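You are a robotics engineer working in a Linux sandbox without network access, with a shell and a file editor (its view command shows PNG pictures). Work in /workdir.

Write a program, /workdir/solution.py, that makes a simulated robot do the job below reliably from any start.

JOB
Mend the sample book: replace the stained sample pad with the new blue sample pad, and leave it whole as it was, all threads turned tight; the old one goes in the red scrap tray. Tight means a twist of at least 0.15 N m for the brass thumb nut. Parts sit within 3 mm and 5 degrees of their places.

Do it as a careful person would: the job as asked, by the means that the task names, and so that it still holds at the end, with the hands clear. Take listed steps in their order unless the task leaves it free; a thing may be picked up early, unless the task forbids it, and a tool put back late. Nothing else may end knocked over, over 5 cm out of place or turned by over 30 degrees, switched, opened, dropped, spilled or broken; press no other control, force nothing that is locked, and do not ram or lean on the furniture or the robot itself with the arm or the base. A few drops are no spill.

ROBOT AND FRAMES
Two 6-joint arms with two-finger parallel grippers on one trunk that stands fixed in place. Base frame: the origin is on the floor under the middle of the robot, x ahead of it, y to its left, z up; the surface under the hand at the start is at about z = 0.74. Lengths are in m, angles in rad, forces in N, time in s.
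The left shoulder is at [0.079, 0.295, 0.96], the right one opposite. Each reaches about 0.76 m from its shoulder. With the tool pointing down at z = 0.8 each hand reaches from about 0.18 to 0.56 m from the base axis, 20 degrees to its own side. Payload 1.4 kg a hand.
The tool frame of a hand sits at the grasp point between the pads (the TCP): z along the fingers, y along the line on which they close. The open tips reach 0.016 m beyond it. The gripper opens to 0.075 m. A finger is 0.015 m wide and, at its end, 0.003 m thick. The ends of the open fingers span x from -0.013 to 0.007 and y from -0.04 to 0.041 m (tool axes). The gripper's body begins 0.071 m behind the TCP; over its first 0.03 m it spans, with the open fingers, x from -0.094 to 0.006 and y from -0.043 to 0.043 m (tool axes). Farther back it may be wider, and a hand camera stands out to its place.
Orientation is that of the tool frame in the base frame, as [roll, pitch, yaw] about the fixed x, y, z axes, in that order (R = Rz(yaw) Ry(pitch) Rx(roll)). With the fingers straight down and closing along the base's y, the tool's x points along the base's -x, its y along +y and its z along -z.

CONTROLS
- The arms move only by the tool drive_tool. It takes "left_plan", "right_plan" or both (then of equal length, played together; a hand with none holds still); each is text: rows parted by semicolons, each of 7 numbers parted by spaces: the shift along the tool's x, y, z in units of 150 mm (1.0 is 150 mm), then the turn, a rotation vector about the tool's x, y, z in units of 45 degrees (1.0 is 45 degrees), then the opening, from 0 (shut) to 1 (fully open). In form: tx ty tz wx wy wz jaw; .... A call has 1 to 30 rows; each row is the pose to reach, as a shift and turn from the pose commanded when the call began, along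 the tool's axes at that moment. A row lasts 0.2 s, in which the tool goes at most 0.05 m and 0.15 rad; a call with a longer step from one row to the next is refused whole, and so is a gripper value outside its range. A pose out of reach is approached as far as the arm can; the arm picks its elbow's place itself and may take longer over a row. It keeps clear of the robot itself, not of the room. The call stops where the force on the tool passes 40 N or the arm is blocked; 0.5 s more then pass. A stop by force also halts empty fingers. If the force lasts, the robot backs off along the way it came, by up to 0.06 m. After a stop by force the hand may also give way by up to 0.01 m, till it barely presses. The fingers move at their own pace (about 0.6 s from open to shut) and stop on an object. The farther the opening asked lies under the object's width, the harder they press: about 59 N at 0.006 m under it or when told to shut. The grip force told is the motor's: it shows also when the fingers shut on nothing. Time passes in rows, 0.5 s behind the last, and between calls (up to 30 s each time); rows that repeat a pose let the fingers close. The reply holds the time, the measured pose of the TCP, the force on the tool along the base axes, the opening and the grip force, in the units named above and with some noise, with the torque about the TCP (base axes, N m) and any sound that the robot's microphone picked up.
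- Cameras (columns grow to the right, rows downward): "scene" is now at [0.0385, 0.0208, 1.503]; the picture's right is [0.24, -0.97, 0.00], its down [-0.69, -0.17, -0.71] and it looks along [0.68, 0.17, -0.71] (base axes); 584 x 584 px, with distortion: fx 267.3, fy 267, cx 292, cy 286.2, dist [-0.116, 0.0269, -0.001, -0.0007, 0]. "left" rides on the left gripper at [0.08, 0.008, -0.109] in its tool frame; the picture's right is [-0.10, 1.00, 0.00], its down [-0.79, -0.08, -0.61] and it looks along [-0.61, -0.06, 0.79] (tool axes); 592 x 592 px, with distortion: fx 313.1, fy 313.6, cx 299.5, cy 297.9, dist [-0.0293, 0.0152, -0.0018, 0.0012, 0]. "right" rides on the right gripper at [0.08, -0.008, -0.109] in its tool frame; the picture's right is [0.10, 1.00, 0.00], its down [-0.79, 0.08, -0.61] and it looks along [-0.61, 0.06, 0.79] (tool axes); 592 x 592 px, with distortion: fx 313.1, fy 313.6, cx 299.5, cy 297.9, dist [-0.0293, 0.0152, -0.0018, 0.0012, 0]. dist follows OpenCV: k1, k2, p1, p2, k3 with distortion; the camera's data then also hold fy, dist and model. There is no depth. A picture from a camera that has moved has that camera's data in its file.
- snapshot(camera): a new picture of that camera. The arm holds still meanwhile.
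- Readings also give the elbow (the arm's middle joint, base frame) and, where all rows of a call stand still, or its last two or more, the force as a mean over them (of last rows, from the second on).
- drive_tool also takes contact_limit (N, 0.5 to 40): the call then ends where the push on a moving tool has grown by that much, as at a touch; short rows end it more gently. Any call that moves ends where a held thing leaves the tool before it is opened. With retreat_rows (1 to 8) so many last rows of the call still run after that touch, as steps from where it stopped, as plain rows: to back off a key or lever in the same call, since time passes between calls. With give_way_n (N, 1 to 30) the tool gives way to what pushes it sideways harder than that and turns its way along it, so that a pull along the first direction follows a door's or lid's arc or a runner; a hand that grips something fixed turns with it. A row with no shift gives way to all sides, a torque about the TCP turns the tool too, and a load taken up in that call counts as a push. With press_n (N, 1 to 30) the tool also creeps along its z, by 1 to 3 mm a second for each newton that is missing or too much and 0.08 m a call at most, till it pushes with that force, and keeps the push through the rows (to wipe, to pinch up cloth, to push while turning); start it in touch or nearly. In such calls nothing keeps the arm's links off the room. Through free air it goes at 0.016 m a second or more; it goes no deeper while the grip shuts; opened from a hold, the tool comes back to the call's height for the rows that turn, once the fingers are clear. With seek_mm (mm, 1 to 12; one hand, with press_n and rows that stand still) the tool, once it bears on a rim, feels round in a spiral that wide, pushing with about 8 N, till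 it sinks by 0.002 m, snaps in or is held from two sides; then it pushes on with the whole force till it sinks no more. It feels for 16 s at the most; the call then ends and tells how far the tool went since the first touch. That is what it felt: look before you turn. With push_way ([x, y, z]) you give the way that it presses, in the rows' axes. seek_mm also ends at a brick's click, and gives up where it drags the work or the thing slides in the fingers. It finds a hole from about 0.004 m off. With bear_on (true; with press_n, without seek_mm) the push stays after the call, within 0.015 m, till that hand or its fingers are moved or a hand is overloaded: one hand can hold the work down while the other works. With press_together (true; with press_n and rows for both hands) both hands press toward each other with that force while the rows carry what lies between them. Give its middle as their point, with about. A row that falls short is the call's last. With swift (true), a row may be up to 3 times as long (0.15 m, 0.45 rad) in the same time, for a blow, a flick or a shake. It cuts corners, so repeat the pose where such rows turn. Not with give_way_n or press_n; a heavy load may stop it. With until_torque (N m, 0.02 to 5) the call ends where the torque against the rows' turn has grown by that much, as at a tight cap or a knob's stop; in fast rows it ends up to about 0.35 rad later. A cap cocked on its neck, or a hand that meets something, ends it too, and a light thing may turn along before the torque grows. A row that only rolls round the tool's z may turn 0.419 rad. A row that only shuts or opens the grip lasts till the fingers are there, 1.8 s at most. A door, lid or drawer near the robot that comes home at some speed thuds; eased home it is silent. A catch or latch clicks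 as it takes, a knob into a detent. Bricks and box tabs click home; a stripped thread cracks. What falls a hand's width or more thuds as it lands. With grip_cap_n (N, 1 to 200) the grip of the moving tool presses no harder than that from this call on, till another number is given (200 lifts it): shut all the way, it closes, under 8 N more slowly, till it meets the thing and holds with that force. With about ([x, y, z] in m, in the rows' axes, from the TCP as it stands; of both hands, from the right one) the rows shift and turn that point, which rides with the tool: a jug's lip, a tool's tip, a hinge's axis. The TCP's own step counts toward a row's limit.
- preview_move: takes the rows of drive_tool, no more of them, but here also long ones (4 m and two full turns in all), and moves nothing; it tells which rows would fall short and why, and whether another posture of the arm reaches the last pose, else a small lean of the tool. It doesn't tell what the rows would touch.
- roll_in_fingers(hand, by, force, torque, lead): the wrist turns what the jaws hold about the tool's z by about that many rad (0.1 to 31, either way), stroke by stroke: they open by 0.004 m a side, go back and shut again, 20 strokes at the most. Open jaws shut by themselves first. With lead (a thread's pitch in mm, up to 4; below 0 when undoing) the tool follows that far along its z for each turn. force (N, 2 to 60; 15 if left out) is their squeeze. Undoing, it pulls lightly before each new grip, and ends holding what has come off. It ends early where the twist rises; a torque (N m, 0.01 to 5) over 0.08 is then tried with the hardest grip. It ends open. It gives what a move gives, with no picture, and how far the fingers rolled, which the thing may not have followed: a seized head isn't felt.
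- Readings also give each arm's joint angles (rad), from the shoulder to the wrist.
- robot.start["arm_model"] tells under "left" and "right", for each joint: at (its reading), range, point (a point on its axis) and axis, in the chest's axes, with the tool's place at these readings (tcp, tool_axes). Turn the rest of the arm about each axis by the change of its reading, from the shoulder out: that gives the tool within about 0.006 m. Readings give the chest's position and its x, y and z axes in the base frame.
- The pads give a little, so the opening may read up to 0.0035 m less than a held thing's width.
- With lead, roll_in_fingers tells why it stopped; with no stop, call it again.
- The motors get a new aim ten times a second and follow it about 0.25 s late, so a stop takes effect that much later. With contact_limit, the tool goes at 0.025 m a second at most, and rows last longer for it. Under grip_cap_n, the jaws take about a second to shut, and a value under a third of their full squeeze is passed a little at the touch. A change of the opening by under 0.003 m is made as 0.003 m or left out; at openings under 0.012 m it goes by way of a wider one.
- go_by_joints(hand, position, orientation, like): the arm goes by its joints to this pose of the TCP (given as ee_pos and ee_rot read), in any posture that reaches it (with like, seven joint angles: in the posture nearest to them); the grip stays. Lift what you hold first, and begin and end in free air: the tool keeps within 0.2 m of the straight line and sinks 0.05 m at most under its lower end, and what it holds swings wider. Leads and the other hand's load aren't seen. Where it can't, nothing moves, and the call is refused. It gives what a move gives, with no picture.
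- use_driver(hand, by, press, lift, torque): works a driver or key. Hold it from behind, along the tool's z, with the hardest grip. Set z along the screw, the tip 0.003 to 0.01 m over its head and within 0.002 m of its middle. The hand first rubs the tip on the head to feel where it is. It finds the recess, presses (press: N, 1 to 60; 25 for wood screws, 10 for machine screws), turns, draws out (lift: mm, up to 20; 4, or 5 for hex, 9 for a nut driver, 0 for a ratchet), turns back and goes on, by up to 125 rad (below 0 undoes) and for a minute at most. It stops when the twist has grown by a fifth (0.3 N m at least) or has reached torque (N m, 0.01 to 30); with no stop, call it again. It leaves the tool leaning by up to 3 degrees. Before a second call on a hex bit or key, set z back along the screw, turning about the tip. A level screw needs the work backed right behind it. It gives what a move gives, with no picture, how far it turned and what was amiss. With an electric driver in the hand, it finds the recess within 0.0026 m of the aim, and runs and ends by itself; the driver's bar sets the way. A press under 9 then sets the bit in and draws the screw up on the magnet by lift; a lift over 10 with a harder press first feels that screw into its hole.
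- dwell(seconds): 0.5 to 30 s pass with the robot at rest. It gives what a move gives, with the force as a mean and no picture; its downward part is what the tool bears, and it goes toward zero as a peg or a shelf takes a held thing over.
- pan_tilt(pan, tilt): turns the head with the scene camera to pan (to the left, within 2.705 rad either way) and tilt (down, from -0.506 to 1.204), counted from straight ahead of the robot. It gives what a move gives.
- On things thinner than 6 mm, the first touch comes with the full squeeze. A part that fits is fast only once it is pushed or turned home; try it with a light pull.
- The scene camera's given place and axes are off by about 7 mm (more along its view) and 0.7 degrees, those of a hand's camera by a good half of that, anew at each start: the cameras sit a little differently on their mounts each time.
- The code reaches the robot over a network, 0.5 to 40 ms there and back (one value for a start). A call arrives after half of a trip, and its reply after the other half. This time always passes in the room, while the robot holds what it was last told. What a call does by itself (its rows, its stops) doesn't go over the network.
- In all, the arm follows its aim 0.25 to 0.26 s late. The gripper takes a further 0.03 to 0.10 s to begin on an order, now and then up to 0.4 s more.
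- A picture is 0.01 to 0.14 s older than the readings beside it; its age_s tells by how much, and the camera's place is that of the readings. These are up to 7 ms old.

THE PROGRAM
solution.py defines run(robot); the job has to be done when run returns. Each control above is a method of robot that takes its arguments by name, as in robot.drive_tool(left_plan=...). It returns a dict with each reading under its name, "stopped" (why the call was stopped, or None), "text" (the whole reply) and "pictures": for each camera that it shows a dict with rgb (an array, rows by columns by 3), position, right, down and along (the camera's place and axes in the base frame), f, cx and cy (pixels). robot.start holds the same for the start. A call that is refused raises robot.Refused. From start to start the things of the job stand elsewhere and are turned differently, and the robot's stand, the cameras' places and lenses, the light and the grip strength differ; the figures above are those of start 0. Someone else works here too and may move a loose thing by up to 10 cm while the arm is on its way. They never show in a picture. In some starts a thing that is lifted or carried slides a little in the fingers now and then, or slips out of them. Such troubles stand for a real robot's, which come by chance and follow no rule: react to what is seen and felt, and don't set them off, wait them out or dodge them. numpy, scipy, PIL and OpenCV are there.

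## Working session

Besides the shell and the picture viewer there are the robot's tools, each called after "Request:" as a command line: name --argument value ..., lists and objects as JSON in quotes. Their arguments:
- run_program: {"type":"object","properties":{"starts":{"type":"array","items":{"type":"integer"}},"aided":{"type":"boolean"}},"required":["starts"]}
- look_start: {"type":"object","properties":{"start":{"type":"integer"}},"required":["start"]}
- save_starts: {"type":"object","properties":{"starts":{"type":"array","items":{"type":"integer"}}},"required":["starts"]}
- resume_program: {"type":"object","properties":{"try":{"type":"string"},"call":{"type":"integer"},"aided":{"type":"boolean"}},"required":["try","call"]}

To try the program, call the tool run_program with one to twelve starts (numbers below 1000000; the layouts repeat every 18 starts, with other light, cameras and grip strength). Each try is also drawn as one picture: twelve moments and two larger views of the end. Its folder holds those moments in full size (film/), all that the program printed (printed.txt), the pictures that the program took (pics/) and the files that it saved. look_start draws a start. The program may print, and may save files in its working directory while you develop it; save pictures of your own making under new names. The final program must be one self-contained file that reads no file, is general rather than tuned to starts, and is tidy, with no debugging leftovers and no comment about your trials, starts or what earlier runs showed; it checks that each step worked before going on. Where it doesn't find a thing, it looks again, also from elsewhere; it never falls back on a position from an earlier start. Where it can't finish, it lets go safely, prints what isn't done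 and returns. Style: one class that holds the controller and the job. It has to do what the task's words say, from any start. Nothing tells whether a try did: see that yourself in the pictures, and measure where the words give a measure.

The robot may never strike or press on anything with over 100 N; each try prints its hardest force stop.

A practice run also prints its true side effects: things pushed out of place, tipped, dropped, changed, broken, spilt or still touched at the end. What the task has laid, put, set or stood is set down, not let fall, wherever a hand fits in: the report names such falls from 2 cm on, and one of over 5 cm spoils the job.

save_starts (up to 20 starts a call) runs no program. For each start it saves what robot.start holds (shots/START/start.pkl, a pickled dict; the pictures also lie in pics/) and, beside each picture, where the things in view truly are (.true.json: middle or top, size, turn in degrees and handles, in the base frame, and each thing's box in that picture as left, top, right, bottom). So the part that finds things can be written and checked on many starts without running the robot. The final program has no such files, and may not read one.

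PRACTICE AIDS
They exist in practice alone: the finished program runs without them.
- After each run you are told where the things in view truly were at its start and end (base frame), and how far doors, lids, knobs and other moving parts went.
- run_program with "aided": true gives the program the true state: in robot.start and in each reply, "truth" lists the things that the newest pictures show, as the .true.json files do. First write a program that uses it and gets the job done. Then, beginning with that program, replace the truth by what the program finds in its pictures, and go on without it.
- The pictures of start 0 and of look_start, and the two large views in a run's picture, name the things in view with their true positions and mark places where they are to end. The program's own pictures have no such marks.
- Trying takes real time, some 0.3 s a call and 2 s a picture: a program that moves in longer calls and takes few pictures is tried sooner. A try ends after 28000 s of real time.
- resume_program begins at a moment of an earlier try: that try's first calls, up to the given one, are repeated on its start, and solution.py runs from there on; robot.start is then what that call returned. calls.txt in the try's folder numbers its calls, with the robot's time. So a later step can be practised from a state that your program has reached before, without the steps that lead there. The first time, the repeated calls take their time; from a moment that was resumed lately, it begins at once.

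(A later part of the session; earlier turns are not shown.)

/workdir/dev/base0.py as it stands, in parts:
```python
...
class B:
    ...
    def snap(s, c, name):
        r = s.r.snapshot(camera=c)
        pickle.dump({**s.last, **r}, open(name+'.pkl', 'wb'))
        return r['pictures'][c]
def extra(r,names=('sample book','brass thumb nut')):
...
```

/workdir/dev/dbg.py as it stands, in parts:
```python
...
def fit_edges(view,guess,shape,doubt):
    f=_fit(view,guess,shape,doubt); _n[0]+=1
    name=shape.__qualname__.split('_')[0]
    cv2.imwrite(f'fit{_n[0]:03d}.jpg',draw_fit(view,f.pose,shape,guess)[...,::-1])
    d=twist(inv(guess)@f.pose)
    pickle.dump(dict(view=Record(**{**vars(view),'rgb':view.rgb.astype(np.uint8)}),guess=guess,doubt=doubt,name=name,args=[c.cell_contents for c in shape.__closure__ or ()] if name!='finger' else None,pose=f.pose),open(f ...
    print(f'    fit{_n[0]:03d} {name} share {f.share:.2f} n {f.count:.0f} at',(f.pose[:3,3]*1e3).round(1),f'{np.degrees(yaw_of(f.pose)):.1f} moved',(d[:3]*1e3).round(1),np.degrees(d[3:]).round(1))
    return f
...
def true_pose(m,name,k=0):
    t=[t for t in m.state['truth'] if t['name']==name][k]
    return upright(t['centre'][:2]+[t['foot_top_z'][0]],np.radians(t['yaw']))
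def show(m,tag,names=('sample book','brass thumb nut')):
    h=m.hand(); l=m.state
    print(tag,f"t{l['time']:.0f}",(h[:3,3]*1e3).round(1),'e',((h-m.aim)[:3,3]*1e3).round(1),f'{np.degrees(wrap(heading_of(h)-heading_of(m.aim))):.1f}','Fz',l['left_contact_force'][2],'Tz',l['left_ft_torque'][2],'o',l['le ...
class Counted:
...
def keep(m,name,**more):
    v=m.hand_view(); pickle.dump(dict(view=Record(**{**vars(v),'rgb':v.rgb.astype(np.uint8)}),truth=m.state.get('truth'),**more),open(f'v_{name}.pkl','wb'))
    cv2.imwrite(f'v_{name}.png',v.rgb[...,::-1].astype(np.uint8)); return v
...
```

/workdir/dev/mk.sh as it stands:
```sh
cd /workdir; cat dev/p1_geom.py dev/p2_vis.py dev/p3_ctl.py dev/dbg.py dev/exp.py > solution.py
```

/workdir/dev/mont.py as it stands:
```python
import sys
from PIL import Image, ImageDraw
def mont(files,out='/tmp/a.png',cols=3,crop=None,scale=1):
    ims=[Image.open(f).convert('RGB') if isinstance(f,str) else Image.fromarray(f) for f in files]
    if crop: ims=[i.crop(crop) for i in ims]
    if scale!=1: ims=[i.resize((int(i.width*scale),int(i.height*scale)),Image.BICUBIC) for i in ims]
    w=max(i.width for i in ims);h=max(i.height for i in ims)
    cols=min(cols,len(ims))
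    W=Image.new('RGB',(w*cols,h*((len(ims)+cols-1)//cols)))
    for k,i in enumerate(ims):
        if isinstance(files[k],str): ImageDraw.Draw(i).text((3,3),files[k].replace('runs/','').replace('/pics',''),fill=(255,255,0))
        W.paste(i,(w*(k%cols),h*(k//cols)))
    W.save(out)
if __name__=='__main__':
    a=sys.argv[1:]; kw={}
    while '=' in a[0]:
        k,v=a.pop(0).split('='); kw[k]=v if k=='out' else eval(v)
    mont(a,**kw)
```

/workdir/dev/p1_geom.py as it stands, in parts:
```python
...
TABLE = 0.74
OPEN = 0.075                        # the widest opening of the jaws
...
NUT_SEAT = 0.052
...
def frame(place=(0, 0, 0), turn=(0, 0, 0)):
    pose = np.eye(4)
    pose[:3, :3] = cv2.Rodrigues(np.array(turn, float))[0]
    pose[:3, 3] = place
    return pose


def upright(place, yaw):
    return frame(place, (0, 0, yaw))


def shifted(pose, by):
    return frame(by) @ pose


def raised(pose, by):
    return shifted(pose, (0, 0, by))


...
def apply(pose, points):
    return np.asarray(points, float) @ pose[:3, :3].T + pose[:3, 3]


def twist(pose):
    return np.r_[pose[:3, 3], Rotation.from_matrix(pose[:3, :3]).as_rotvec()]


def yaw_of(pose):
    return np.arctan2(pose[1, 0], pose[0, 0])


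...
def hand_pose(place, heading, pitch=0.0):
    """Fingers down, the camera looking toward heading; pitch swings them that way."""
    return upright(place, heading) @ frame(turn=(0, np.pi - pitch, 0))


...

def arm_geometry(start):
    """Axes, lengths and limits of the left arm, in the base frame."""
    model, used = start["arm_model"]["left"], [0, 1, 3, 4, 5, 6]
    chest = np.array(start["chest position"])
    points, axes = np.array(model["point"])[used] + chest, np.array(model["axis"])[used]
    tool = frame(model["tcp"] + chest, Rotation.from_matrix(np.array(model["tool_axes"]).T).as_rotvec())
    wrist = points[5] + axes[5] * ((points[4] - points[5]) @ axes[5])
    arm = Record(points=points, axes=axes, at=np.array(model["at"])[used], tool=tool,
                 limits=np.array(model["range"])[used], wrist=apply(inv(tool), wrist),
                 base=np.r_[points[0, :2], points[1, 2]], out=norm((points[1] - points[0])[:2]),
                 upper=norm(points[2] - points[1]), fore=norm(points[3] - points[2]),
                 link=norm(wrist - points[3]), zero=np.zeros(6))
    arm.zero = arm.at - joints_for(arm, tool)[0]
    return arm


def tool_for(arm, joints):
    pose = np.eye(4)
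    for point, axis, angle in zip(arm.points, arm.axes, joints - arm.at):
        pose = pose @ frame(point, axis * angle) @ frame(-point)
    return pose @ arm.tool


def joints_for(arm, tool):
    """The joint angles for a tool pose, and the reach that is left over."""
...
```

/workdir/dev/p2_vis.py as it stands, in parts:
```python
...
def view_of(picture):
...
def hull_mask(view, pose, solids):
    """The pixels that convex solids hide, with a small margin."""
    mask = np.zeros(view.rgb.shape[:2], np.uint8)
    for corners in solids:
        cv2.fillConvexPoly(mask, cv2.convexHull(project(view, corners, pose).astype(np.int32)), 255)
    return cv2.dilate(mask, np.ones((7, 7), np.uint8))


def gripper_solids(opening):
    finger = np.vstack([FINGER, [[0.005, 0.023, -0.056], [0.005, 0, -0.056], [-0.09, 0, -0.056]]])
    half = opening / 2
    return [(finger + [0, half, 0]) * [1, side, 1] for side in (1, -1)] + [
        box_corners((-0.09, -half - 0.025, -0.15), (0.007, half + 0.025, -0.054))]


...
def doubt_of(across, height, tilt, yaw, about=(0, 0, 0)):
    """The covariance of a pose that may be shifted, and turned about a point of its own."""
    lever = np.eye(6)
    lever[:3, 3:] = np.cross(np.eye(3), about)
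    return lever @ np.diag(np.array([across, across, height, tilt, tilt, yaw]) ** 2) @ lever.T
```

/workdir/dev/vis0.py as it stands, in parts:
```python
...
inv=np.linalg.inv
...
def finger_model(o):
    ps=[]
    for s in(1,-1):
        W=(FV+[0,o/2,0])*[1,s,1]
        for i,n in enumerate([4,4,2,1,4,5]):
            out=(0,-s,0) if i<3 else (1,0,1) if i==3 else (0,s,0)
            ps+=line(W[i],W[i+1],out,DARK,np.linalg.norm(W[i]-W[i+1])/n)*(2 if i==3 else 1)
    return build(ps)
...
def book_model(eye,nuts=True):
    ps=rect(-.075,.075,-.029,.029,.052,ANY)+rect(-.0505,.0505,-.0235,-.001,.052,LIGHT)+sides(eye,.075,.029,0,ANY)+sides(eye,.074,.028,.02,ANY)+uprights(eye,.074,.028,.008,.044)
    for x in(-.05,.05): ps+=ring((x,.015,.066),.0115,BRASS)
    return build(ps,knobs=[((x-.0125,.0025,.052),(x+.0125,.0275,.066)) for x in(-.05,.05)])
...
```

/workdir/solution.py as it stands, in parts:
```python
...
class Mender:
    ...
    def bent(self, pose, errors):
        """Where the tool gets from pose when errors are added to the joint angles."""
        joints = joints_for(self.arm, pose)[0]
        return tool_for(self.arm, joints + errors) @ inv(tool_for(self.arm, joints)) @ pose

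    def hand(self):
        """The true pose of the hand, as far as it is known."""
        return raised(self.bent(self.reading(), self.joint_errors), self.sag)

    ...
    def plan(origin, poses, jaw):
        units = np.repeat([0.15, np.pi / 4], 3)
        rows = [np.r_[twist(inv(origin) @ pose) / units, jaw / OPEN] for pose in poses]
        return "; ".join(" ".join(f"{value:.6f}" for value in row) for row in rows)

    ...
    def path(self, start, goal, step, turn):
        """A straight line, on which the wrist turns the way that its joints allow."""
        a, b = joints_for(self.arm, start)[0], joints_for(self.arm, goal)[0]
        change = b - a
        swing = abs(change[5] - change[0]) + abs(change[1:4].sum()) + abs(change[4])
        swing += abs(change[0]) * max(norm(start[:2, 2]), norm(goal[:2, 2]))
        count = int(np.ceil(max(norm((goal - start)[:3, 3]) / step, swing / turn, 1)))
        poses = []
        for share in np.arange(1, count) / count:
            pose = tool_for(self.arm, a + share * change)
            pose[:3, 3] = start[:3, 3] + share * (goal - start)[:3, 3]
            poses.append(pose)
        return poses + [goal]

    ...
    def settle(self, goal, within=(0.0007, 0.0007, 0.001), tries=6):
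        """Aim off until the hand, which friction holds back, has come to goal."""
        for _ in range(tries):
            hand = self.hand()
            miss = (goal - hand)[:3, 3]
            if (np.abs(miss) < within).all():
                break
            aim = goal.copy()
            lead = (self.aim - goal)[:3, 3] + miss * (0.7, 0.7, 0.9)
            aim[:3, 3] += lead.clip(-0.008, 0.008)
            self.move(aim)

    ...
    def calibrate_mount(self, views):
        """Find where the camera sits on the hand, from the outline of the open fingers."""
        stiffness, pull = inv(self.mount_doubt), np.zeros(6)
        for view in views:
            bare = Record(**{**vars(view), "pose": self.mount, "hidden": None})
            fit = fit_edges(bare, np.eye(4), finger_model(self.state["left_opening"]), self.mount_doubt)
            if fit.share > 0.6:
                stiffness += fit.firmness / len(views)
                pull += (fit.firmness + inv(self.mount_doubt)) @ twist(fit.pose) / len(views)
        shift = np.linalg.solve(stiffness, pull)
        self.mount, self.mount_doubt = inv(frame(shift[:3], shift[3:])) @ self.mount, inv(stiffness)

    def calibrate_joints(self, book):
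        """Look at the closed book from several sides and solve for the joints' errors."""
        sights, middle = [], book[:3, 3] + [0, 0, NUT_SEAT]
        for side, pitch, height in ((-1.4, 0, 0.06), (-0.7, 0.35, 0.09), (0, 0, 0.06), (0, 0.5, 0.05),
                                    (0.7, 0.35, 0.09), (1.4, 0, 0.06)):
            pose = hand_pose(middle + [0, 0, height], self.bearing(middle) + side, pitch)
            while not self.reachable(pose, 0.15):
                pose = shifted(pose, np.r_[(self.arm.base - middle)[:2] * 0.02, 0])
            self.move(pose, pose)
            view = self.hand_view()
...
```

View /tmp/a.png

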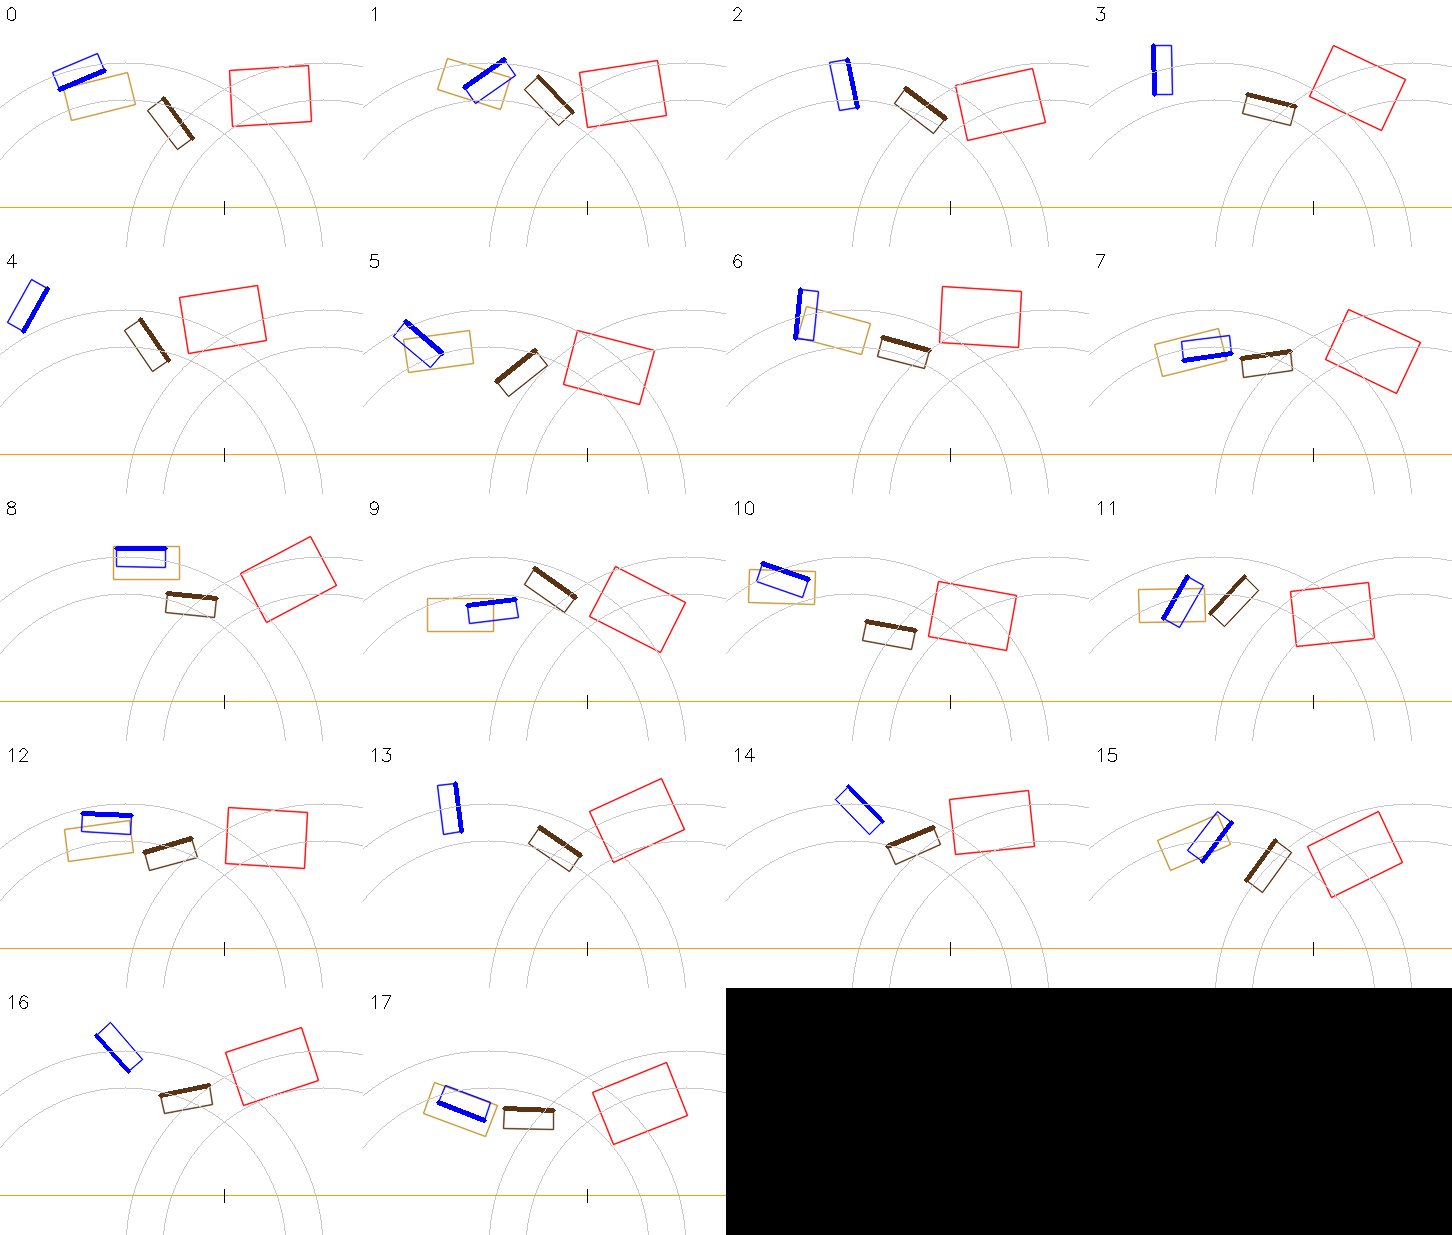

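```bash
cd /workdir; mkdir -p dev/old; cp dev/p*.py dev/dbg.py dev/exp*.py dev/old/; mv dev/t[0-9]*.py dev/base0.py dev/vis0.py dev/old/
python3 - <<'E'
s=open('dev/p1_geom.py').read()
a=s.index('def arm_geometry'); b=s.index('def tool_for')
s=s[:a]+'''def arm_geometry(start, side):
    """Axes, lengths and limits of an arm in the base frame, the joints of both counted the same way round."""
    model, used = start["arm_model"][side], [0, 1, 3, 4, 5, 6]
    signs = np.ones(6) if side == "left" else np.array([-1, 1, 1, 1, -1, -1])
    chest = np.array(start["chest position"])
    points, axes = np.array(model["point"])[used] + chest, np.array(model["axis"])[used] * signs[:, None]
    tool = frame(model["tcp"] + chest, Rotation.from_matrix(np.array(model["tool_axes"]).T).as_rotvec())
    wrist = points[5] + axes[5] * ((points[4] - points[5]) @ axes[5])
    arm = Record(side=side, points=points, axes=axes, at=np.array(model["at"])[used] * signs, tool=tool,
                 limits=np.sort(np.array(model["range"])[used] * signs[:, None]), wrist=apply(inv(tool), wrist),
                 base=np.r_[points[0, :2], points[1, 2]], out=norm((points[1] - points[0])[:2]),
                 upper=norm(points[2] - points[1]), fore=norm(points[3] - points[2]),
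                 link=norm(wrist - points[3]), zero=np.zeros(6))
    arm.zero = arm.at - joints_for(arm, tool)[0]
    return arm


'''+s[b:]
open('dev/p1_geom.py','w').write(s)
E
cat > dev/p3_ctl.py <<'E'
class Setback(Exception):
    """A step didn't go as it should."""


class Mender:
    """The controller of the arms, and the job."""

    def __init__(self, robot):
        self.robot = robot
        self.state = robot.start
        self.right, self.left = arm_geometry(robot.start, "right"), arm_geometry(robot.start, "left")
        for arm in (self.right, self.left):
            self.arm = arm                          # the arm at work
            arm.errors, arm.sag = np.zeros(6), 0.0  # true minus read joint angles, and height
            arm.sent = self.reading()               # the pose commanded, as the robot counts it
            arm.aim = self.reading()                # the same pose with the errors allowed for
            arm.jaw = OPEN
            arm.mount = inv(arm.sent) @ view_of(robot.start["pictures"][arm.side]).pose

    # ------------------------------------------------------------ the hand's pose

    def read(self, name):
        return self.state[f"{self.arm.side}_{name}"]

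    def reading(self):
        return frame(self.read("ee_pos"), Rotation.from_euler("xyz", self.read("ee_rot")).as_rotvec())

    def bent(self, pose, errors):
        """Where the tool gets from pose when errors are added to the joint angles."""
        joints = joints_for(self.arm, pose)[0]
        return tool_for(self.arm, joints + errors) @ inv(tool_for(self.arm, joints)) @ pose

    def hand(self):
        """The true pose of the hand, as far as it is known."""
        return raised(self.bent(self.reading(), self.arm.errors), self.arm.sag)

    def bearing(self, place):
        return np.arctan2(place[1] - self.arm.base[1], place[0] - self.arm.base[0])

    def distance(self, place):
        return norm(place[:2] - self.arm.base[:2])

    def ahead(self, bearing, distance, height):
        return np.r_[self.arm.base[:2] + distance * np.array([np.cos(bearing), np.sin(bearing)]), TABLE + height]

    def reachable(self, pose, margin=0.06):
        joints, spare = joints_for(self.arm, pose)
        joints = joints - self.arm.errors
        low, high = self.arm.limits.T
        return spare > margin / 10 and (joints > low + margin).all() and (joints < high - margin).all()

    # ------------------------------------------------------------ moving

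    def drive(self, path, **options):
        """Send the hand along a path of true poses."""
        arm, units = self.arm, np.repeat([0.15, np.pi / 4], 3)
        for first in range(0, len(path), 22):
            part = path[first:first + 22]
            poses = [self.bent(raised(pose, -arm.sag), -arm.errors) for pose in part]
            rows = [np.r_[twist(inv(arm.sent) @ pose) / units, arm.jaw / OPEN] for pose in poses]
            plan = "; ".join(" ".join(f"{value:.6f}" for value in row) for row in rows)
            self.state = self.robot.drive_tool(**{arm.side + "_plan": plan}, **options)
            if self.state["stopped"]:
                arm.sent, arm.aim = self.reading(), self.hand()
                raise Setback(f"the arm stopped: {self.state['stopped']}")
            arm.sent, arm.aim = poses[-1], part[-1]

    def path(self, start, goal, step=0.025, turn=0.13):
        """A straight line, on which the wrist turns the way that its joints allow."""
        a, b = joints_for(self.arm, start)[0], joints_for(self.arm, goal)[0]
        change = b - a
        swing = abs(change[5] - change[0]) + abs(change[1:4].sum()) + abs(change[4])
        swing += abs(change[0]) * max(norm(start[:2, 2]), norm(goal[:2, 2]))
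        count = int(np.ceil(max(norm((goal - start)[:3, 3]) / step, swing / turn, 1)))
        poses = []
        for share in np.arange(1, count) / count:
            pose = tool_for(self.arm, a + share * change)
            pose[:3, 3] = start[:3, 3] + share * (goal - start)[:3, 3]
            poses.append(pose)
        return poses + [goal]

    def move(self, *goals, step=0.025):
        starts = (self.arm.aim,) + goals
        self.drive([pose for a, b in zip(starts, goals) for pose in self.path(a, b, step)])

    def settle(self, goal, within=(0.0007, 0.0007, 0.001), tries=6):
        """Aim off until the hand, which friction holds back, has come to goal."""
        for _ in range(tries):
            miss = (goal - self.hand())[:3, 3]
            if (np.abs(miss) < within).all():
                break
            lead = (self.arm.aim - goal)[:3, 3] + miss * (0.7, 0.7, 0.9)
            self.move(shifted(goal, lead.clip(-0.012, 0.012)))

    def go(self, goal, step=0.01):
        self.move(goal, step=step)
        self.settle(goal)

    def set_jaws(self, opening, force=200):
        self.arm.jaw = opening
        self.drive([self.arm.aim], grip_cap_n=force)
        return self.read("opening")

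    def park(self):
        bearing = 0.1 * np.sign(self.arm.base[1])
        self.move(hand_pose(self.ahead(bearing, 0.24, 0.22), bearing))

    # ------------------------------------------------------------ the hand camera

    def hand_view(self):
        side = self.arm.side
        view = view_of(self.robot.snapshot(camera=side)["pictures"][side])
        view.hand = self.hand()
        view.pose = view.hand @ self.arm.mount
        view.hidden = hull_mask(view, view.hand, gripper_solids(self.read("opening")))
        return view

    def calibrate_mount(self):
        """Find where the camera sits on the hand, from the outline of the open fingers."""
        view = self.hand_view()
        view.pose, view.hidden = self.arm.mount, None
        fit = fit_edges(view, np.eye(4), finger_model(self.read("opening")), doubt_of(0.004, 0.004, 0.006, 0.006))
        if fit.share > 0.6:
            self.arm.mount = inv(fit.pose) @ self.arm.mount

    def calibrate_joints(self, book):
        """Look at the closed book from several sides and solve for the joints' errors."""
        sights, middle = [], book[:3, 3] + [0, 0, NUT_SEAT]
        for side, pitch, height in ((-1.4, 0, 0.06), (-0.7, 0.35, 0.09), (0, 0, 0.06), (0, 0.5, 0.05),
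                                    (0.7, 0.35, 0.09), (1.4, 0, 0.06)):
            pose = hand_pose(middle + [0, 0, height], self.bearing(middle) + side, pitch)
            while not self.reachable(pose, 0.15):
                pose = shifted(pose, np.r_[(self.arm.base - middle)[:2] * 0.02, 0])
            self.move(pose, pose)
            view = self.hand_view()
            doubt = doubt_of(0.008, 0.005, 0.04, 0.06, (inv(book) @ view.hand)[:3, 3])
            fit = fit_edges(view, book, book_model(NUT_SEAT, (0, 1), True), doubt)
            if fit.share > 0.45 and fit.count > 25:
                held = inv(fit.pose) @ view.hand
                noise = 4 * inv(fit.firmness) + doubt_of(0.0008, 0.0005, 0.004, 0.003, held[:3, 3])
                sights.append((self.reading(), held, np.linalg.cholesky(inv(noise)).T))

        def misfit(values):
            place = upright((*(book[:2, 3] + values[7:9]), TABLE), yaw_of(book) + values[9])
            terms = [weight @ twist(inv(place) @ raised(self.bent(read, values[:6]), values[6]) @ inv(held))
                     for read, held, weight in sights]
            return np.concatenate(terms + [values / spread])

        spread = np.array([0.01, 0.015, 0.025, 0.05, 0.03, 0.08, 0.002, 0.01, 0.01, 0.05])
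        solution = least_squares(misfit, np.zeros(10), x_scale=spread, loss="soft_l1", f_scale=2)
        values = solution.x
        arm = self.arm
        arm.errors, arm.sag = values[:6], values[6]
        arm.aim = raised(self.bent(arm.sent, arm.errors), arm.sag)
        print('calib', len(sights), np.degrees(values[:6]).round(2), values[6:].round(4), solution.cost)
        return upright((*(book[:2, 3] + values[7:9]), TABLE), yaw_of(book) + values[9])

E
python3 - <<'E'
s=open('/workdir/dev/dbg.py').read()
s=s.replace("m.aim","m.arm.aim").replace("m.sent","m.arm.sent")
import re
s=re.sub(r"l\['left_([a-z_ ]+)'\]",r"m.read('\1')",s)
s=s.replace("truth=m.state.get('truth'),","truth=m.state.get('truth'),read=m.reading(),")
open('/workdir/dev/dbg.py','w').write(s)
E
cat > dev/exp.py <<'E'
def run(robot):
    sys.stdout=open('log.txt','w',buffering=1)
    m=Mender(Counted(robot)); book=true_pose(m,'sample book')
    m.arm=m.right; m.calibrate_mount(); m.park(); show(m,'right parked'); m.arm=m.left
    m.calibrate_mount()
    book=m.calibrate_joints(book)
    n=0
    for b,p in((-.7,.1),(-.7,.45),(-.2,.45),(-.2,.1),(.25,.1),(.25,.45)):
        g=hand_pose(m.ahead(b,.3,.3),b,p); print(m.reachable(g),joints_for(m.arm,g)); m.move(g,g); keep(m,f'look{n}',book=book); n+=1
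        keepm=m.arm.mount; m.calibrate_mount(); m.arm.mount=keepm
    blue=true_pose(m,'blue sample pad'); c=blue[:3,3]; az=m.bearing(c)
    for p in np.arange(0,.7,.1):
        g=hand_pose(c+[0,0,.012],az,p)@frame((-.02,0,-.09))
        if m.reachable(g,.15): break
    while not m.reachable(g,.15): g=shifted(g,np.r_[(m.arm.base-c)[:2]*.02,0])
    m.move(g,g); keep(m,'blue',book=book)
    m.park(); m.arm=m.right
    for b,p in((.2,.45),(.7,.1)):
        g=hand_pose(m.ahead(b,.3,.3),b,p); m.move(g,g); keep(m,f'look{n}',book=book); n+=1; show(m,'r',())
    g=hand_pose(m.ahead(0,.3,.2),0)
    m.state=m.robot.go_by_joints(hand='right',position=list(g[:3,3]),orientation=list(Rotation.from_matrix(g[:3,:3]).as_euler('xyz')),like=m.read('joint angles')); m.arm.sent=m.arm.aim=g
    show(m,'joints',()); print(twist(inv(g)@m.reading())); m.move(g); show(m,'after',());print(twist(inv(g)@m.reading()))
E
sh dev/mk.sh
```

```text
(no output)
```

Request:
run_program --starts '[0]' --aided true

```text
start 0: the program ran to its end; ended at 45 s after 42 calls; force stops 0; side effects: none; picture: runs/019_start0/film.png
truly, at the start (base frame, m): sample book middle [0.473, 0.164, 0.77], turned -143.0 degrees; red sample pad middle [0.473, 0.164, 0.754], turned -143.0 degrees; green sample pad middle [0.473, 0.164, 0.766], turned -143.0 degrees; blue sample pad middle [0.632, 0.442, 0.752], turned 113.0 degrees; front cover middle [0.473, 0.164, 0.788], turned -143.0 degrees; brass thumb nut middle [0.522, 0.182, 0.799], turned -143.0 degrees; brass thumb nut middle [0.443, 0.121, 0.799], turned -143.0 degrees; stained sample pad middle [0.473, 0.164, 0.778], turned -143.0 degrees; scrap tray top [0.559, -0.14, 0.744], turned -87.0 degrees; red scrap tray middle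 [0.559, -0.14, 0.755], turned -87.0 degrees; spare pad board middle [0.559, 0.378, 0.746], turned -76.0 degrees
truly, at the end (base frame, m): sample book middle [0.473, 0.164, 0.77], turned -143.0 degrees; red sample pad middle [0.473, 0.164, 0.754], turned -143.0 degrees; green sample pad middle [0.473, 0.164, 0.766], turned -143.0 degrees; blue sample pad middle [0.632, 0.442, 0.752], turned 113.0 degrees; front cover middle [0.473, 0.164, 0.788], turned -143.0 degrees; brass thumb nut middle [0.522, 0.182, 0.799], turned -143.0 degrees; brass thumb nut middle [0.443, 0.121, 0.799], turned -143.0 degrees; stained sample pad middle [0.473, 0.164, 0.778], turned -143.0 degrees; scrap tray top [0.559, -0.14, 0.744], turned -87.0 degrees; red scrap tray middle [0.559, -0.14, 0.755], turned -87.0 degrees; spare pad board middle [0.559, 0.378, 0.746], turned -76.0 degrees
```

```bash
cd /workdir; cat runs/019_start0/log.txt; python3 dev/mont.py cols=3 scale=.7 runs/019_start0/v_*.png
```

```text
    fit001 finger share 0.95 n 40 at [ 6.9  2.9 -4.2] 0.1 moved [ 6.9  2.9 -4.2] [-0.1  0.   0.1]
right parked t3 [ 299.4 -323.6  958.9] e [ 0.7  0.5 -1.1] 0.1 Fz -2.8 Tz -0.07 o 0.075 0.0   sampl [473, 164, 770] -143 0 | brass [522, 182, 799] -143 0 | brass [443, 121, 799] -143 0
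    fit002 finger share 0.94 n 39 at [-1.1 -2.5  2.8] 0.0 moved [-1.1 -2.5  2.8] [-0.2  0.1  0. ]
    fit003 book share 0.79 n 46 at [473.1 161.8 739. ] -137.8 moved [ 1.2  1.8 -1. ] [0.6 1.1 5.2]
    fit004 book share 0.88 n 77 at [473.8 157.8 741.3] -137.5 moved [3.1 5.4 1.3] [ 1.2 -0.2  5.5]
    fit005 book share 0.81 n 67 at [476.4 158.5 738.5] -137.7 moved [ 0.6  6.4 -1.5] [0.9 1.  5.3]
    fit006 book share 0.81 n 67 at [477.4 154.7 743.6] -138.1 moved [ 2.1 10.1  3.6] [ 2.7 -0.8  4.9]
    fit007 book share 0.68 n 61 at [484.1 156.6 741.2] -137.7 moved [-4.4 12.6  1.2] [2.9 0.7 5.3]
    fit008 book share 0.77 n 49 at [480.2 165.8 738.6] -137.4 moved [-6.8  2.9 -1.4] [0.6 1.  5.6]
calib 6 [-0.   -0.94  1.46  1.17 -0.25 -5.12] [-0.0004 -0.0083  0.0019  0.0053] 17.645581811468016
True (array([ 0.6999,  0.2142,  1.3342,  1.4933,  1.5708, -0.0001]), np.float64(0.07531066949282339))
    fit009 finger share 0.95 n 40 at [ 0.   0.  -0.1] -0.0 moved [ 0.   0.  -0.1] [-0.  0. -0.]
True (array([ 0.6999, -0.1196,  1.7176,  1.0937,  1.5708, -0.0001]), np.float64(0.1345163568334306))
    fit010 finger share 0.93 n 39 at [-0.   0.  -0.1] -0.0 moved [-0.   0.  -0.1] [-0.1 -0.  -0. ]
True (array([ 0.1999, -0.1196,  1.7176,  1.0937,  1.5708, -0.0001]), np.float64(0.1345163568334306))
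    fit011 finger share 0.85 n 36 at [-0.  -0.   0.1] -0.1 moved [-0.  -0.   0.1] [ 0.   0.  -0.1]
True (array([ 0.1999,  0.2142,  1.3342,  1.4933,  1.5708, -0.0001]), np.float64(0.07531066949282339))
    fit012 finger share 0.89 n 37 at [0. 0. 0.] 0.0 moved [0. 0. 0.] [ 0. -0.  0.]
True (array([-0.2501,  0.2142,  1.3342,  1.4933,  1.5708, -0.0001]), np.float64(0.07531066949282339))
    fit013 finger share 0.93 n 39 at [-0.  -0.   0.2] 0.0 moved [-0.  -0.   0.2] [0. 0. 0.]
True (array([-0.2501, -0.1196,  1.7176,  1.0937,  1.5708, -0.0001]), np.float64(0.1345163568334306))
    fit014 finger share 0.88 n 37 at [-0.   0.   0.2] 0.0 moved [-0.   0.   0.2] [0.  0.1 0. ]
r t41 [ 353.2 -240.6 1038.4] e [-0.7 -0.1 -1.6] -0.1 Fz -1.7 Tz -0.02 o 0.075 0.0   
r t43 [ 287.8 -107.4 1040.6] e [-1.6 -0.6  0.6] -0.1 Fz -2.6 Tz 0.03 o 0.075 0.0   
joints t44 [ 361.1 -301.1  942.4] e [ 1.2 -1.   2.4] -0.2 Fz 3.0 Tz 0.0 o 0.075 0.1   
[-0.0012 -0.001  -0.0024  0.0076 -0.009   0.0036]
after t45 [ 360.8 -301.5  942.4] e [ 0.9 -1.4  2.4] -0.2 Fz 1.5 Tz -0.03 o 0.075 0.0   
[-0.0009 -0.0014 -0.0024  0.0076 -0.007   0.0036]
```

View /tmp/a.png

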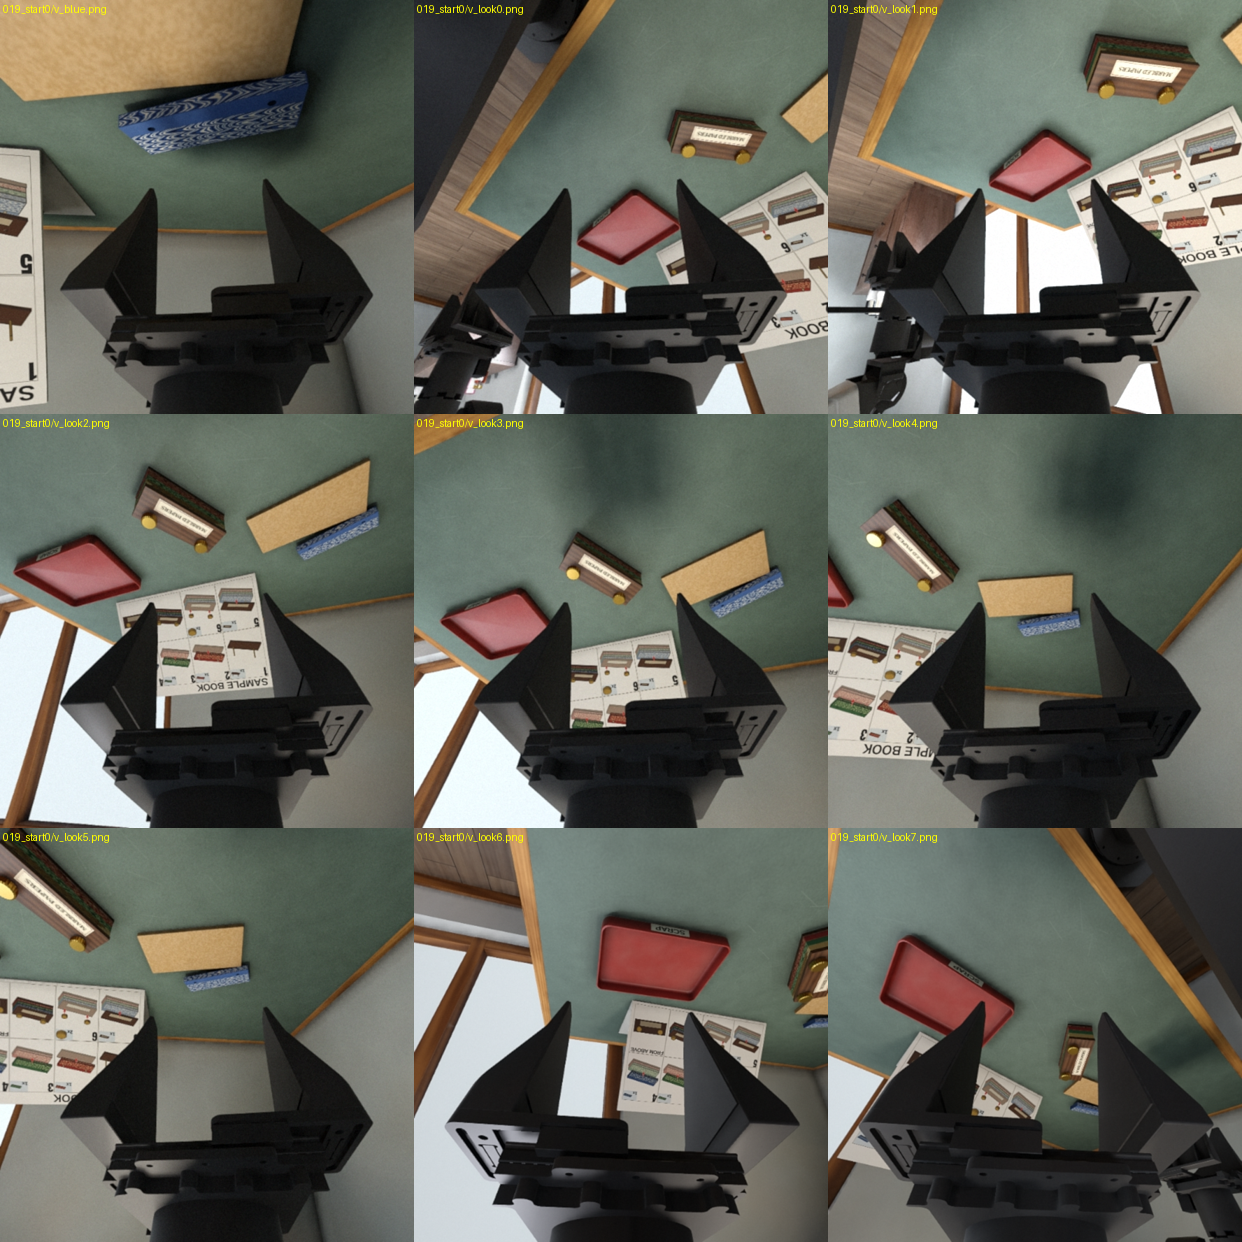

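Request:
run_program --starts '[19,20,21,22,23,24,25,26,27]' --aided true

```text
start 19: the program ran to its end; ended at 46 s after 42 calls; force stops 0; side effects: none; picture: runs/020_start19/film.png
truly, at the start (base frame, m): sample book middle [0.544, 0.118, 0.77], turned -137.0 degrees; red sample pad middle [0.544, 0.118, 0.754], turned -137.0 degrees; green sample pad middle [0.544, 0.118, 0.766], turned -137.0 degrees; blue sample pad middle [0.603, 0.295, 0.758], turned -55.0 degrees; front cover middle [0.544, 0.118, 0.788], turned -137.0 degrees; brass thumb nut middle [0.591, 0.14, 0.799], turned -137.0 degrees; brass thumb nut middle [0.518, 0.072, 0.799], turned -137.0 degrees; stained sample pad middle [0.544, 0.118, 0.778], turned -137.0 degrees; scrap tray top [0.565, -0.107, 0.744], turned -81.0 degrees; red scrap tray middle [0.565, -0.107, 0.755], turned -81.0 degrees; spare pad board middle [0.596, 0.343, 0.746], turned -107.0 degrees
truly, at the end (base frame, m): sample book middle [0.544, 0.118, 0.77], turned -137.0 degrees; red sample pad middle [0.544, 0.118, 0.754], turned -137.0 degrees; green sample pad middle [0.544, 0.118, 0.766], turned -137.0 degrees; blue sample pad middle [0.603, 0.295, 0.758], turned -55.0 degrees; front cover middle [0.544, 0.118, 0.788], turned -137.0 degrees; brass thumb nut middle [0.591, 0.14, 0.799], turned -137.0 degrees; brass thumb nut middle [0.518, 0.072, 0.799], turned -137.0 degrees; stained sample pad middle [0.544, 0.118, 0.778], turned -137.0 degrees; scrap tray top [0.565, -0.107, 0.744], turned -81.0 degrees; red scrap tray middle [0.565, -0.107, 0.755], turned -81.0 degrees; spare pad board middle [0.596, 0.343, 0.746], turned -107.0 degrees

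start 20: the program ran to its end; ended at 45 s after 42 calls; force stops 0; side effects: none; picture: runs/020_start20/film.png
truly, at the start (base frame, m): sample book middle [0.514, 0.093, 0.77], turned -127.0 degrees; red sample pad middle [0.514, 0.093, 0.754], turned -127.0 degrees; green sample pad middle [0.514, 0.093, 0.766], turned -127.0 degrees; blue sample pad middle [0.592, 0.324, 0.758], turned -169.0 degrees; front cover middle [0.514, 0.093, 0.788], turned -127.0 degrees; brass thumb nut middle [0.557, 0.123, 0.799], turned -127.0 degrees; brass thumb nut middle [0.497, 0.044, 0.799], turned -127.0 degrees; stained sample pad middle [0.514, 0.093, 0.778], turned -127.0 degrees; scrap tray top [0.534, -0.152, 0.744], turned -77.0 degrees; red scrap tray middle [0.534, -0.152, 0.755], turned -77.0 degrees; spare pad board middle [0.616, 0.388, 0.746], turned -82.0 degrees
truly, at the end (base frame, m): sample book middle [0.514, 0.093, 0.77], turned -127.0 degrees; red sample pad middle [0.514, 0.093, 0.754], turned -127.0 degrees; green sample pad middle [0.514, 0.093, 0.766], turned -127.0 degrees; blue sample pad middle [0.592, 0.324, 0.758], turned -169.0 degrees; front cover middle [0.514, 0.093, 0.788], turned -127.0 degrees; brass thumb nut middle [0.557, 0.123, 0.799], turned -127.0 degrees; brass thumb nut middle [0.497, 0.044, 0.799], turned -127.0 degrees; stained sample pad middle [0.514, 0.093, 0.778], turned -127.0 degrees; scrap tray top [0.534, -0.152, 0.744], turned -77.0 degrees; red scrap tray middle [0.534, -0.152, 0.755], turned -77.0 degrees; spare pad board middle [0.616, 0.388, 0.746], turned -82.0 degrees

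start 21: the program ran to its end; ended at 47 s after 42 calls; force stops 0; side effects: none; picture: runs/020_start21/film.png
truly, at the start (base frame, m): sample book middle [0.516, 0.134, 0.77], turned -104.0 degrees; red sample pad middle [0.516, 0.134, 0.754], turned -104.0 degrees; green sample pad middle [0.516, 0.134, 0.766], turned -104.0 degrees; blue sample pad middle [0.638, 0.456, 0.758], turned 1.0 degrees; front cover middle [0.516, 0.134, 0.788], turned -104.0 degrees; brass thumb nut middle [0.544, 0.178, 0.799], turned -104.0 degrees; brass thumb nut middle [0.519, 0.081, 0.799], turned -104.0 degrees; stained sample pad middle [0.516, 0.134, 0.778], turned -104.0 degrees; scrap tray top [0.583, -0.134, 0.744], turned -115.0 degrees; red scrap tray middle [0.583, -0.134, 0.755], turned -115.0 degrees; spare pad board middle [0.639, 0.371, 0.746], turned -80.0 degrees
truly, at the end (base frame, m): sample book middle [0.516, 0.134, 0.77], turned -104.0 degrees; red sample pad middle [0.516, 0.134, 0.754], turned -104.0 degrees; green sample pad middle [0.516, 0.134, 0.766], turned -104.0 degrees; blue sample pad middle [0.638, 0.456, 0.758], turned 1.0 degrees; front cover middle [0.516, 0.134, 0.788], turned -104.0 degrees; brass thumb nut middle [0.544, 0.178, 0.799], turned -104.0 degrees; brass thumb nut middle [0.519, 0.081, 0.799], turned -104.0 degrees; stained sample pad middle [0.516, 0.134, 0.778], turned -104.0 degrees; scrap tray top [0.583, -0.134, 0.744], turned -115.0 degrees; red scrap tray middle [0.583, -0.134, 0.755], turned -115.0 degrees; spare pad board middle [0.639, 0.371, 0.746], turned -80.0 degrees

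start 22: the program ran to its end; ended at 47 s after 42 calls; force stops 0; side effects: none; picture: runs/020_start22/film.png
truly, at the start (base frame, m): sample book middle [0.552, 0.236, 0.77], turned -146.0 degrees; red sample pad middle [0.552, 0.236, 0.754], turned -146.0 degrees; green sample pad middle [0.552, 0.236, 0.766], turned -146.0 degrees; blue sample pad middle [0.673, 0.596, 0.758], turned 151.0 degrees; front cover middle [0.552, 0.236, 0.788], turned -146.0 degrees; brass thumb nut middle [0.602, 0.251, 0.799], turned -146.0 degrees; brass thumb nut middle [0.52, 0.194, 0.799], turned -146.0 degrees; stained sample pad middle [0.552, 0.236, 0.778], turned -146.0 degrees; scrap tray top [0.631, 0.003, 0.744], turned -81.0 degrees; red scrap tray middle [0.631, 0.003, 0.755], turned -81.0 degrees
truly, at the end (base frame, m): sample book middle [0.552, 0.236, 0.77], turned -146.0 degrees; red sample pad middle [0.552, 0.236, 0.754], turned -146.0 degrees; green sample pad middle [0.552, 0.236, 0.766], turned -146.0 degrees; blue sample pad middle [0.673, 0.596, 0.758], turned 151.0 degrees; front cover middle [0.552, 0.236, 0.788], turned -146.0 degrees; brass thumb nut middle [0.602, 0.251, 0.799], turned -146.0 degrees; brass thumb nut middle [0.52, 0.194, 0.799], turned -146.0 degrees; stained sample pad middle [0.552, 0.236, 0.778], turned -146.0 degrees; scrap tray top [0.631, 0.003, 0.744], turned -81.0 degrees; spare pad board middle [0.634, 0.51, 0.746], turned -92.0 degrees

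start 23: the program ran to its end; ended at 45 s after 42 calls; force stops 0; side effects: none; picture: runs/020_start23/film.png
truly, at the start (base frame, m): sample book middle [0.467, 0.199, 0.77], turned -52.0 degrees; red sample pad middle [0.467, 0.199, 0.754], turned -52.0 degrees; green sample pad middle [0.467, 0.199, 0.766], turned -52.0 degrees; blue sample pad middle [0.554, 0.514, 0.758], turned -130.0 degrees; front cover middle [0.467, 0.199, 0.788], turned -52.0 degrees; brass thumb nut middle [0.449, 0.248, 0.799], turned -52.0 degrees; brass thumb nut middle [0.511, 0.17, 0.799], turned -52.0 degrees; stained sample pad middle [0.467, 0.199, 0.778], turned -52.0 degrees; scrap tray top [0.485, -0.065, 0.744], turned -105.0 degrees; red scrap tray middle [0.485, -0.065, 0.755], turned -105.0 degrees; spare pad board middle [0.534, 0.45, 0.746], turned -82.0 degrees
truly, at the end (base frame, m): sample book middle [0.467, 0.199, 0.77], turned -52.0 degrees; red sample pad middle [0.467, 0.199, 0.754], turned -52.0 degrees; green sample pad middle [0.467, 0.199, 0.766], turned -52.0 degrees; blue sample pad middle [0.554, 0.514, 0.758], turned -130.0 degrees; front cover middle [0.467, 0.199, 0.788], turned -52.0 degrees; brass thumb nut middle [0.449, 0.248, 0.799], turned -52.0 degrees; brass thumb nut middle [0.511, 0.17, 0.799], turned -52.0 degrees; stained sample pad middle [0.467, 0.199, 0.778], turned -52.0 degrees; scrap tray top [0.485, -0.065, 0.744], turned -105.0 degrees; red scrap tray middle [0.485, -0.065, 0.755], turned -105.0 degrees; spare pad board middle [0.534, 0.45, 0.746], turned -82.0 degrees

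start 24: the program ran to its end; ended at 46 s after 42 calls; force stops 0; side effects: none; picture: runs/020_start24/film.png
truly, at the start (base frame, m): sample book middle [0.528, 0.142, 0.77], turned -105.0 degrees; red sample pad middle [0.528, 0.142, 0.754], turned -105.0 degrees; green sample pad middle [0.528, 0.142, 0.766], turned -105.0 degrees; blue sample pad middle [0.645, 0.435, 0.758], turned -6.0 degrees; front cover middle [0.528, 0.142, 0.788], turned -105.0 degrees; brass thumb nut middle [0.557, 0.185, 0.799], turned -105.0 degrees; brass thumb nut middle [0.53, 0.089, 0.799], turned -105.0 degrees; stained sample pad middle [0.528, 0.142, 0.778], turned -105.0 degrees; scrap tray top [0.638, -0.092, 0.744], turned -93.0 degrees; spare pad board middle [0.597, 0.353, 0.746], turned -105.0 degrees; red scrap tray middle [0.638, -0.092, 0.755], turned -93.0 degrees
truly, at the end (base frame, m): sample book middle [0.528, 0.142, 0.77], turned -105.0 degrees; red sample pad middle [0.528, 0.142, 0.754], turned -105.0 degrees; green sample pad middle [0.528, 0.142, 0.766], turned -105.0 degrees; blue sample pad middle [0.645, 0.435, 0.758], turned -6.0 degrees; front cover middle [0.528, 0.142, 0.788], turned -105.0 degrees; brass thumb nut middle [0.557, 0.185, 0.799], turned -105.0 degrees; brass thumb nut middle [0.53, 0.089, 0.799], turned -105.0 degrees; stained sample pad middle [0.528, 0.142, 0.778], turned -105.0 degrees; scrap tray top [0.638, -0.092, 0.744], turned -93.0 degrees; spare pad board middle [0.597, 0.353, 0.746], turned -105.0 degrees; red scrap tray middle [0.638, -0.092, 0.755], turned -93.0 degrees

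start 25: the program ran to its end; ended at 44 s after 42 calls; force stops 0; side effects: none; picture: runs/020_start25/film.png
truly, at the start (base frame, m): sample book middle [0.495, 0.141, 0.77], turned -82.0 degrees; red sample pad middle [0.495, 0.141, 0.754], turned -82.0 degrees; green sample pad middle [0.495, 0.141, 0.766], turned -82.0 degrees; blue sample pad middle [0.545, 0.324, 0.758], turned 98.0 degrees; front cover middle [0.495, 0.141, 0.788], turned -82.0 degrees; brass thumb nut middle [0.504, 0.193, 0.799], turned -82.0 degrees; brass thumb nut middle [0.518, 0.094, 0.799], turned -82.0 degrees; stained sample pad middle [0.495, 0.141, 0.778], turned -82.0 degrees; scrap tray top [0.534, -0.18, 0.744], turned -115.0 degrees; red scrap tray middle [0.534, -0.18, 0.755], turned -115.0 degrees; spare pad board middle [0.53, 0.372, 0.746], turned -76.0 degrees
truly, at the end (base frame, m): sample book middle [0.495, 0.141, 0.77], turned -82.0 degrees; red sample pad middle [0.495, 0.141, 0.754], turned -82.0 degrees; green sample pad middle [0.495, 0.141, 0.766], turned -82.0 degrees; blue sample pad middle [0.545, 0.324, 0.758], turned 98.0 degrees; front cover middle [0.495, 0.141, 0.788], turned -82.0 degrees; brass thumb nut middle [0.504, 0.193, 0.799], turned -82.0 degrees; brass thumb nut middle [0.518, 0.094, 0.799], turned -82.0 degrees; stained sample pad middle [0.495, 0.141, 0.778], turned -82.0 degrees; scrap tray top [0.534, -0.18, 0.744], turned -115.0 degrees; red scrap tray middle [0.534, -0.18, 0.755], turned -115.0 degrees; spare pad board middle [0.53, 0.372, 0.746], turned -76.0 degrees

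start 26: the program ran to its end; ended at 46 s after 42 calls; force stops 0; side effects: none; picture: runs/020_start26/film.png
truly, at the start (base frame, m): sample book middle [0.512, 0.102, 0.77], turned -96.0 degrees; red sample pad middle [0.512, 0.102, 0.754], turned -96.0 degrees; green sample pad middle [0.512, 0.102, 0.766], turned -96.0 degrees; blue sample pad middle [0.657, 0.253, 0.758], turned -91.0 degrees; front cover middle [0.512, 0.102, 0.788], turned -96.0 degrees; brass thumb nut middle [0.533, 0.15, 0.799], turned -96.0 degrees; brass thumb nut middle [0.522, 0.05, 0.799], turned -96.0 degrees; stained sample pad middle [0.512, 0.102, 0.778], turned -96.0 degrees; scrap tray top [0.591, -0.194, 0.744], turned -62.0 degrees; spare pad board middle [0.642, 0.237, 0.746], turned -90.0 degrees; red scrap tray middle [0.591, -0.194, 0.755], turned -62.0 degrees
truly, at the end (base frame, m): sample book middle [0.512, 0.102, 0.77], turned -96.0 degrees; red sample pad middle [0.512, 0.102, 0.754], turned -96.0 degrees; green sample pad middle [0.512, 0.102, 0.766], turned -96.0 degrees; blue sample pad middle [0.657, 0.253, 0.758], turned -91.0 degrees; front cover middle [0.512, 0.102, 0.788], turned -96.0 degrees; brass thumb nut middle [0.533, 0.15, 0.799], turned -96.0 degrees; brass thumb nut middle [0.522, 0.05, 0.799], turned -96.0 degrees; stained sample pad middle [0.512, 0.102, 0.778], turned -96.0 degrees; scrap tray top [0.591, -0.194, 0.744], turned -62.0 degrees; red scrap tray middle [0.591, -0.194, 0.755], turned -62.0 degrees; spare pad board middle [0.642, 0.237, 0.746], turned -90.0 degrees

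start 27: the program ran to its end; ended at 44 s after 42 calls; force stops 0; side effects: none; picture: runs/020_start27/film.png
truly, at the start (base frame, m): sample book middle [0.557, 0.114, 0.77], turned -125.0 degrees; red sample pad middle [0.557, 0.114, 0.754], turned -125.0 degrees; green sample pad middle [0.557, 0.114, 0.766], turned -125.0 degrees; blue sample pad middle [0.494, 0.287, 0.758], turned -83.0 degrees; front cover middle [0.557, 0.114, 0.788], turned -125.0 degrees; brass thumb nut middle [0.599, 0.145, 0.799], turned -125.0 degrees; brass thumb nut middle [0.542, 0.063, 0.799], turned -125.0 degrees; stained sample pad middle [0.557, 0.114, 0.778], turned -125.0 degrees; scrap tray top [0.499, -0.152, 0.744], turned -117.0 degrees; red scrap tray middle [0.499, -0.152, 0.755], turned -117.0 degrees; spare pad board middle [0.484, 0.386, 0.746], turned -90.0 degrees
truly, at the end (base frame, m): sample book middle [0.557, 0.114, 0.77], turned -125.0 degrees; red sample pad middle [0.557, 0.114, 0.754], turned -125.0 degrees; green sample pad middle [0.557, 0.114, 0.766], turned -125.0 degrees; blue sample pad middle [0.494, 0.287, 0.758], turned -83.0 degrees; front cover middle [0.557, 0.114, 0.788], turned -125.0 degrees; brass thumb nut middle [0.599, 0.145, 0.799], turned -125.0 degrees; brass thumb nut middle [0.542, 0.063, 0.799], turned -125.0 degrees; stained sample pad middle [0.557, 0.114, 0.778], turned -125.0 degrees; scrap tray top [0.499, -0.152, 0.744], turned -117.0 degrees; red scrap tray middle [0.499, -0.152, 0.755], turned -117.0 degrees; spare pad board middle [0.484, 0.386, 0.746], turned -90.0 degrees
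```

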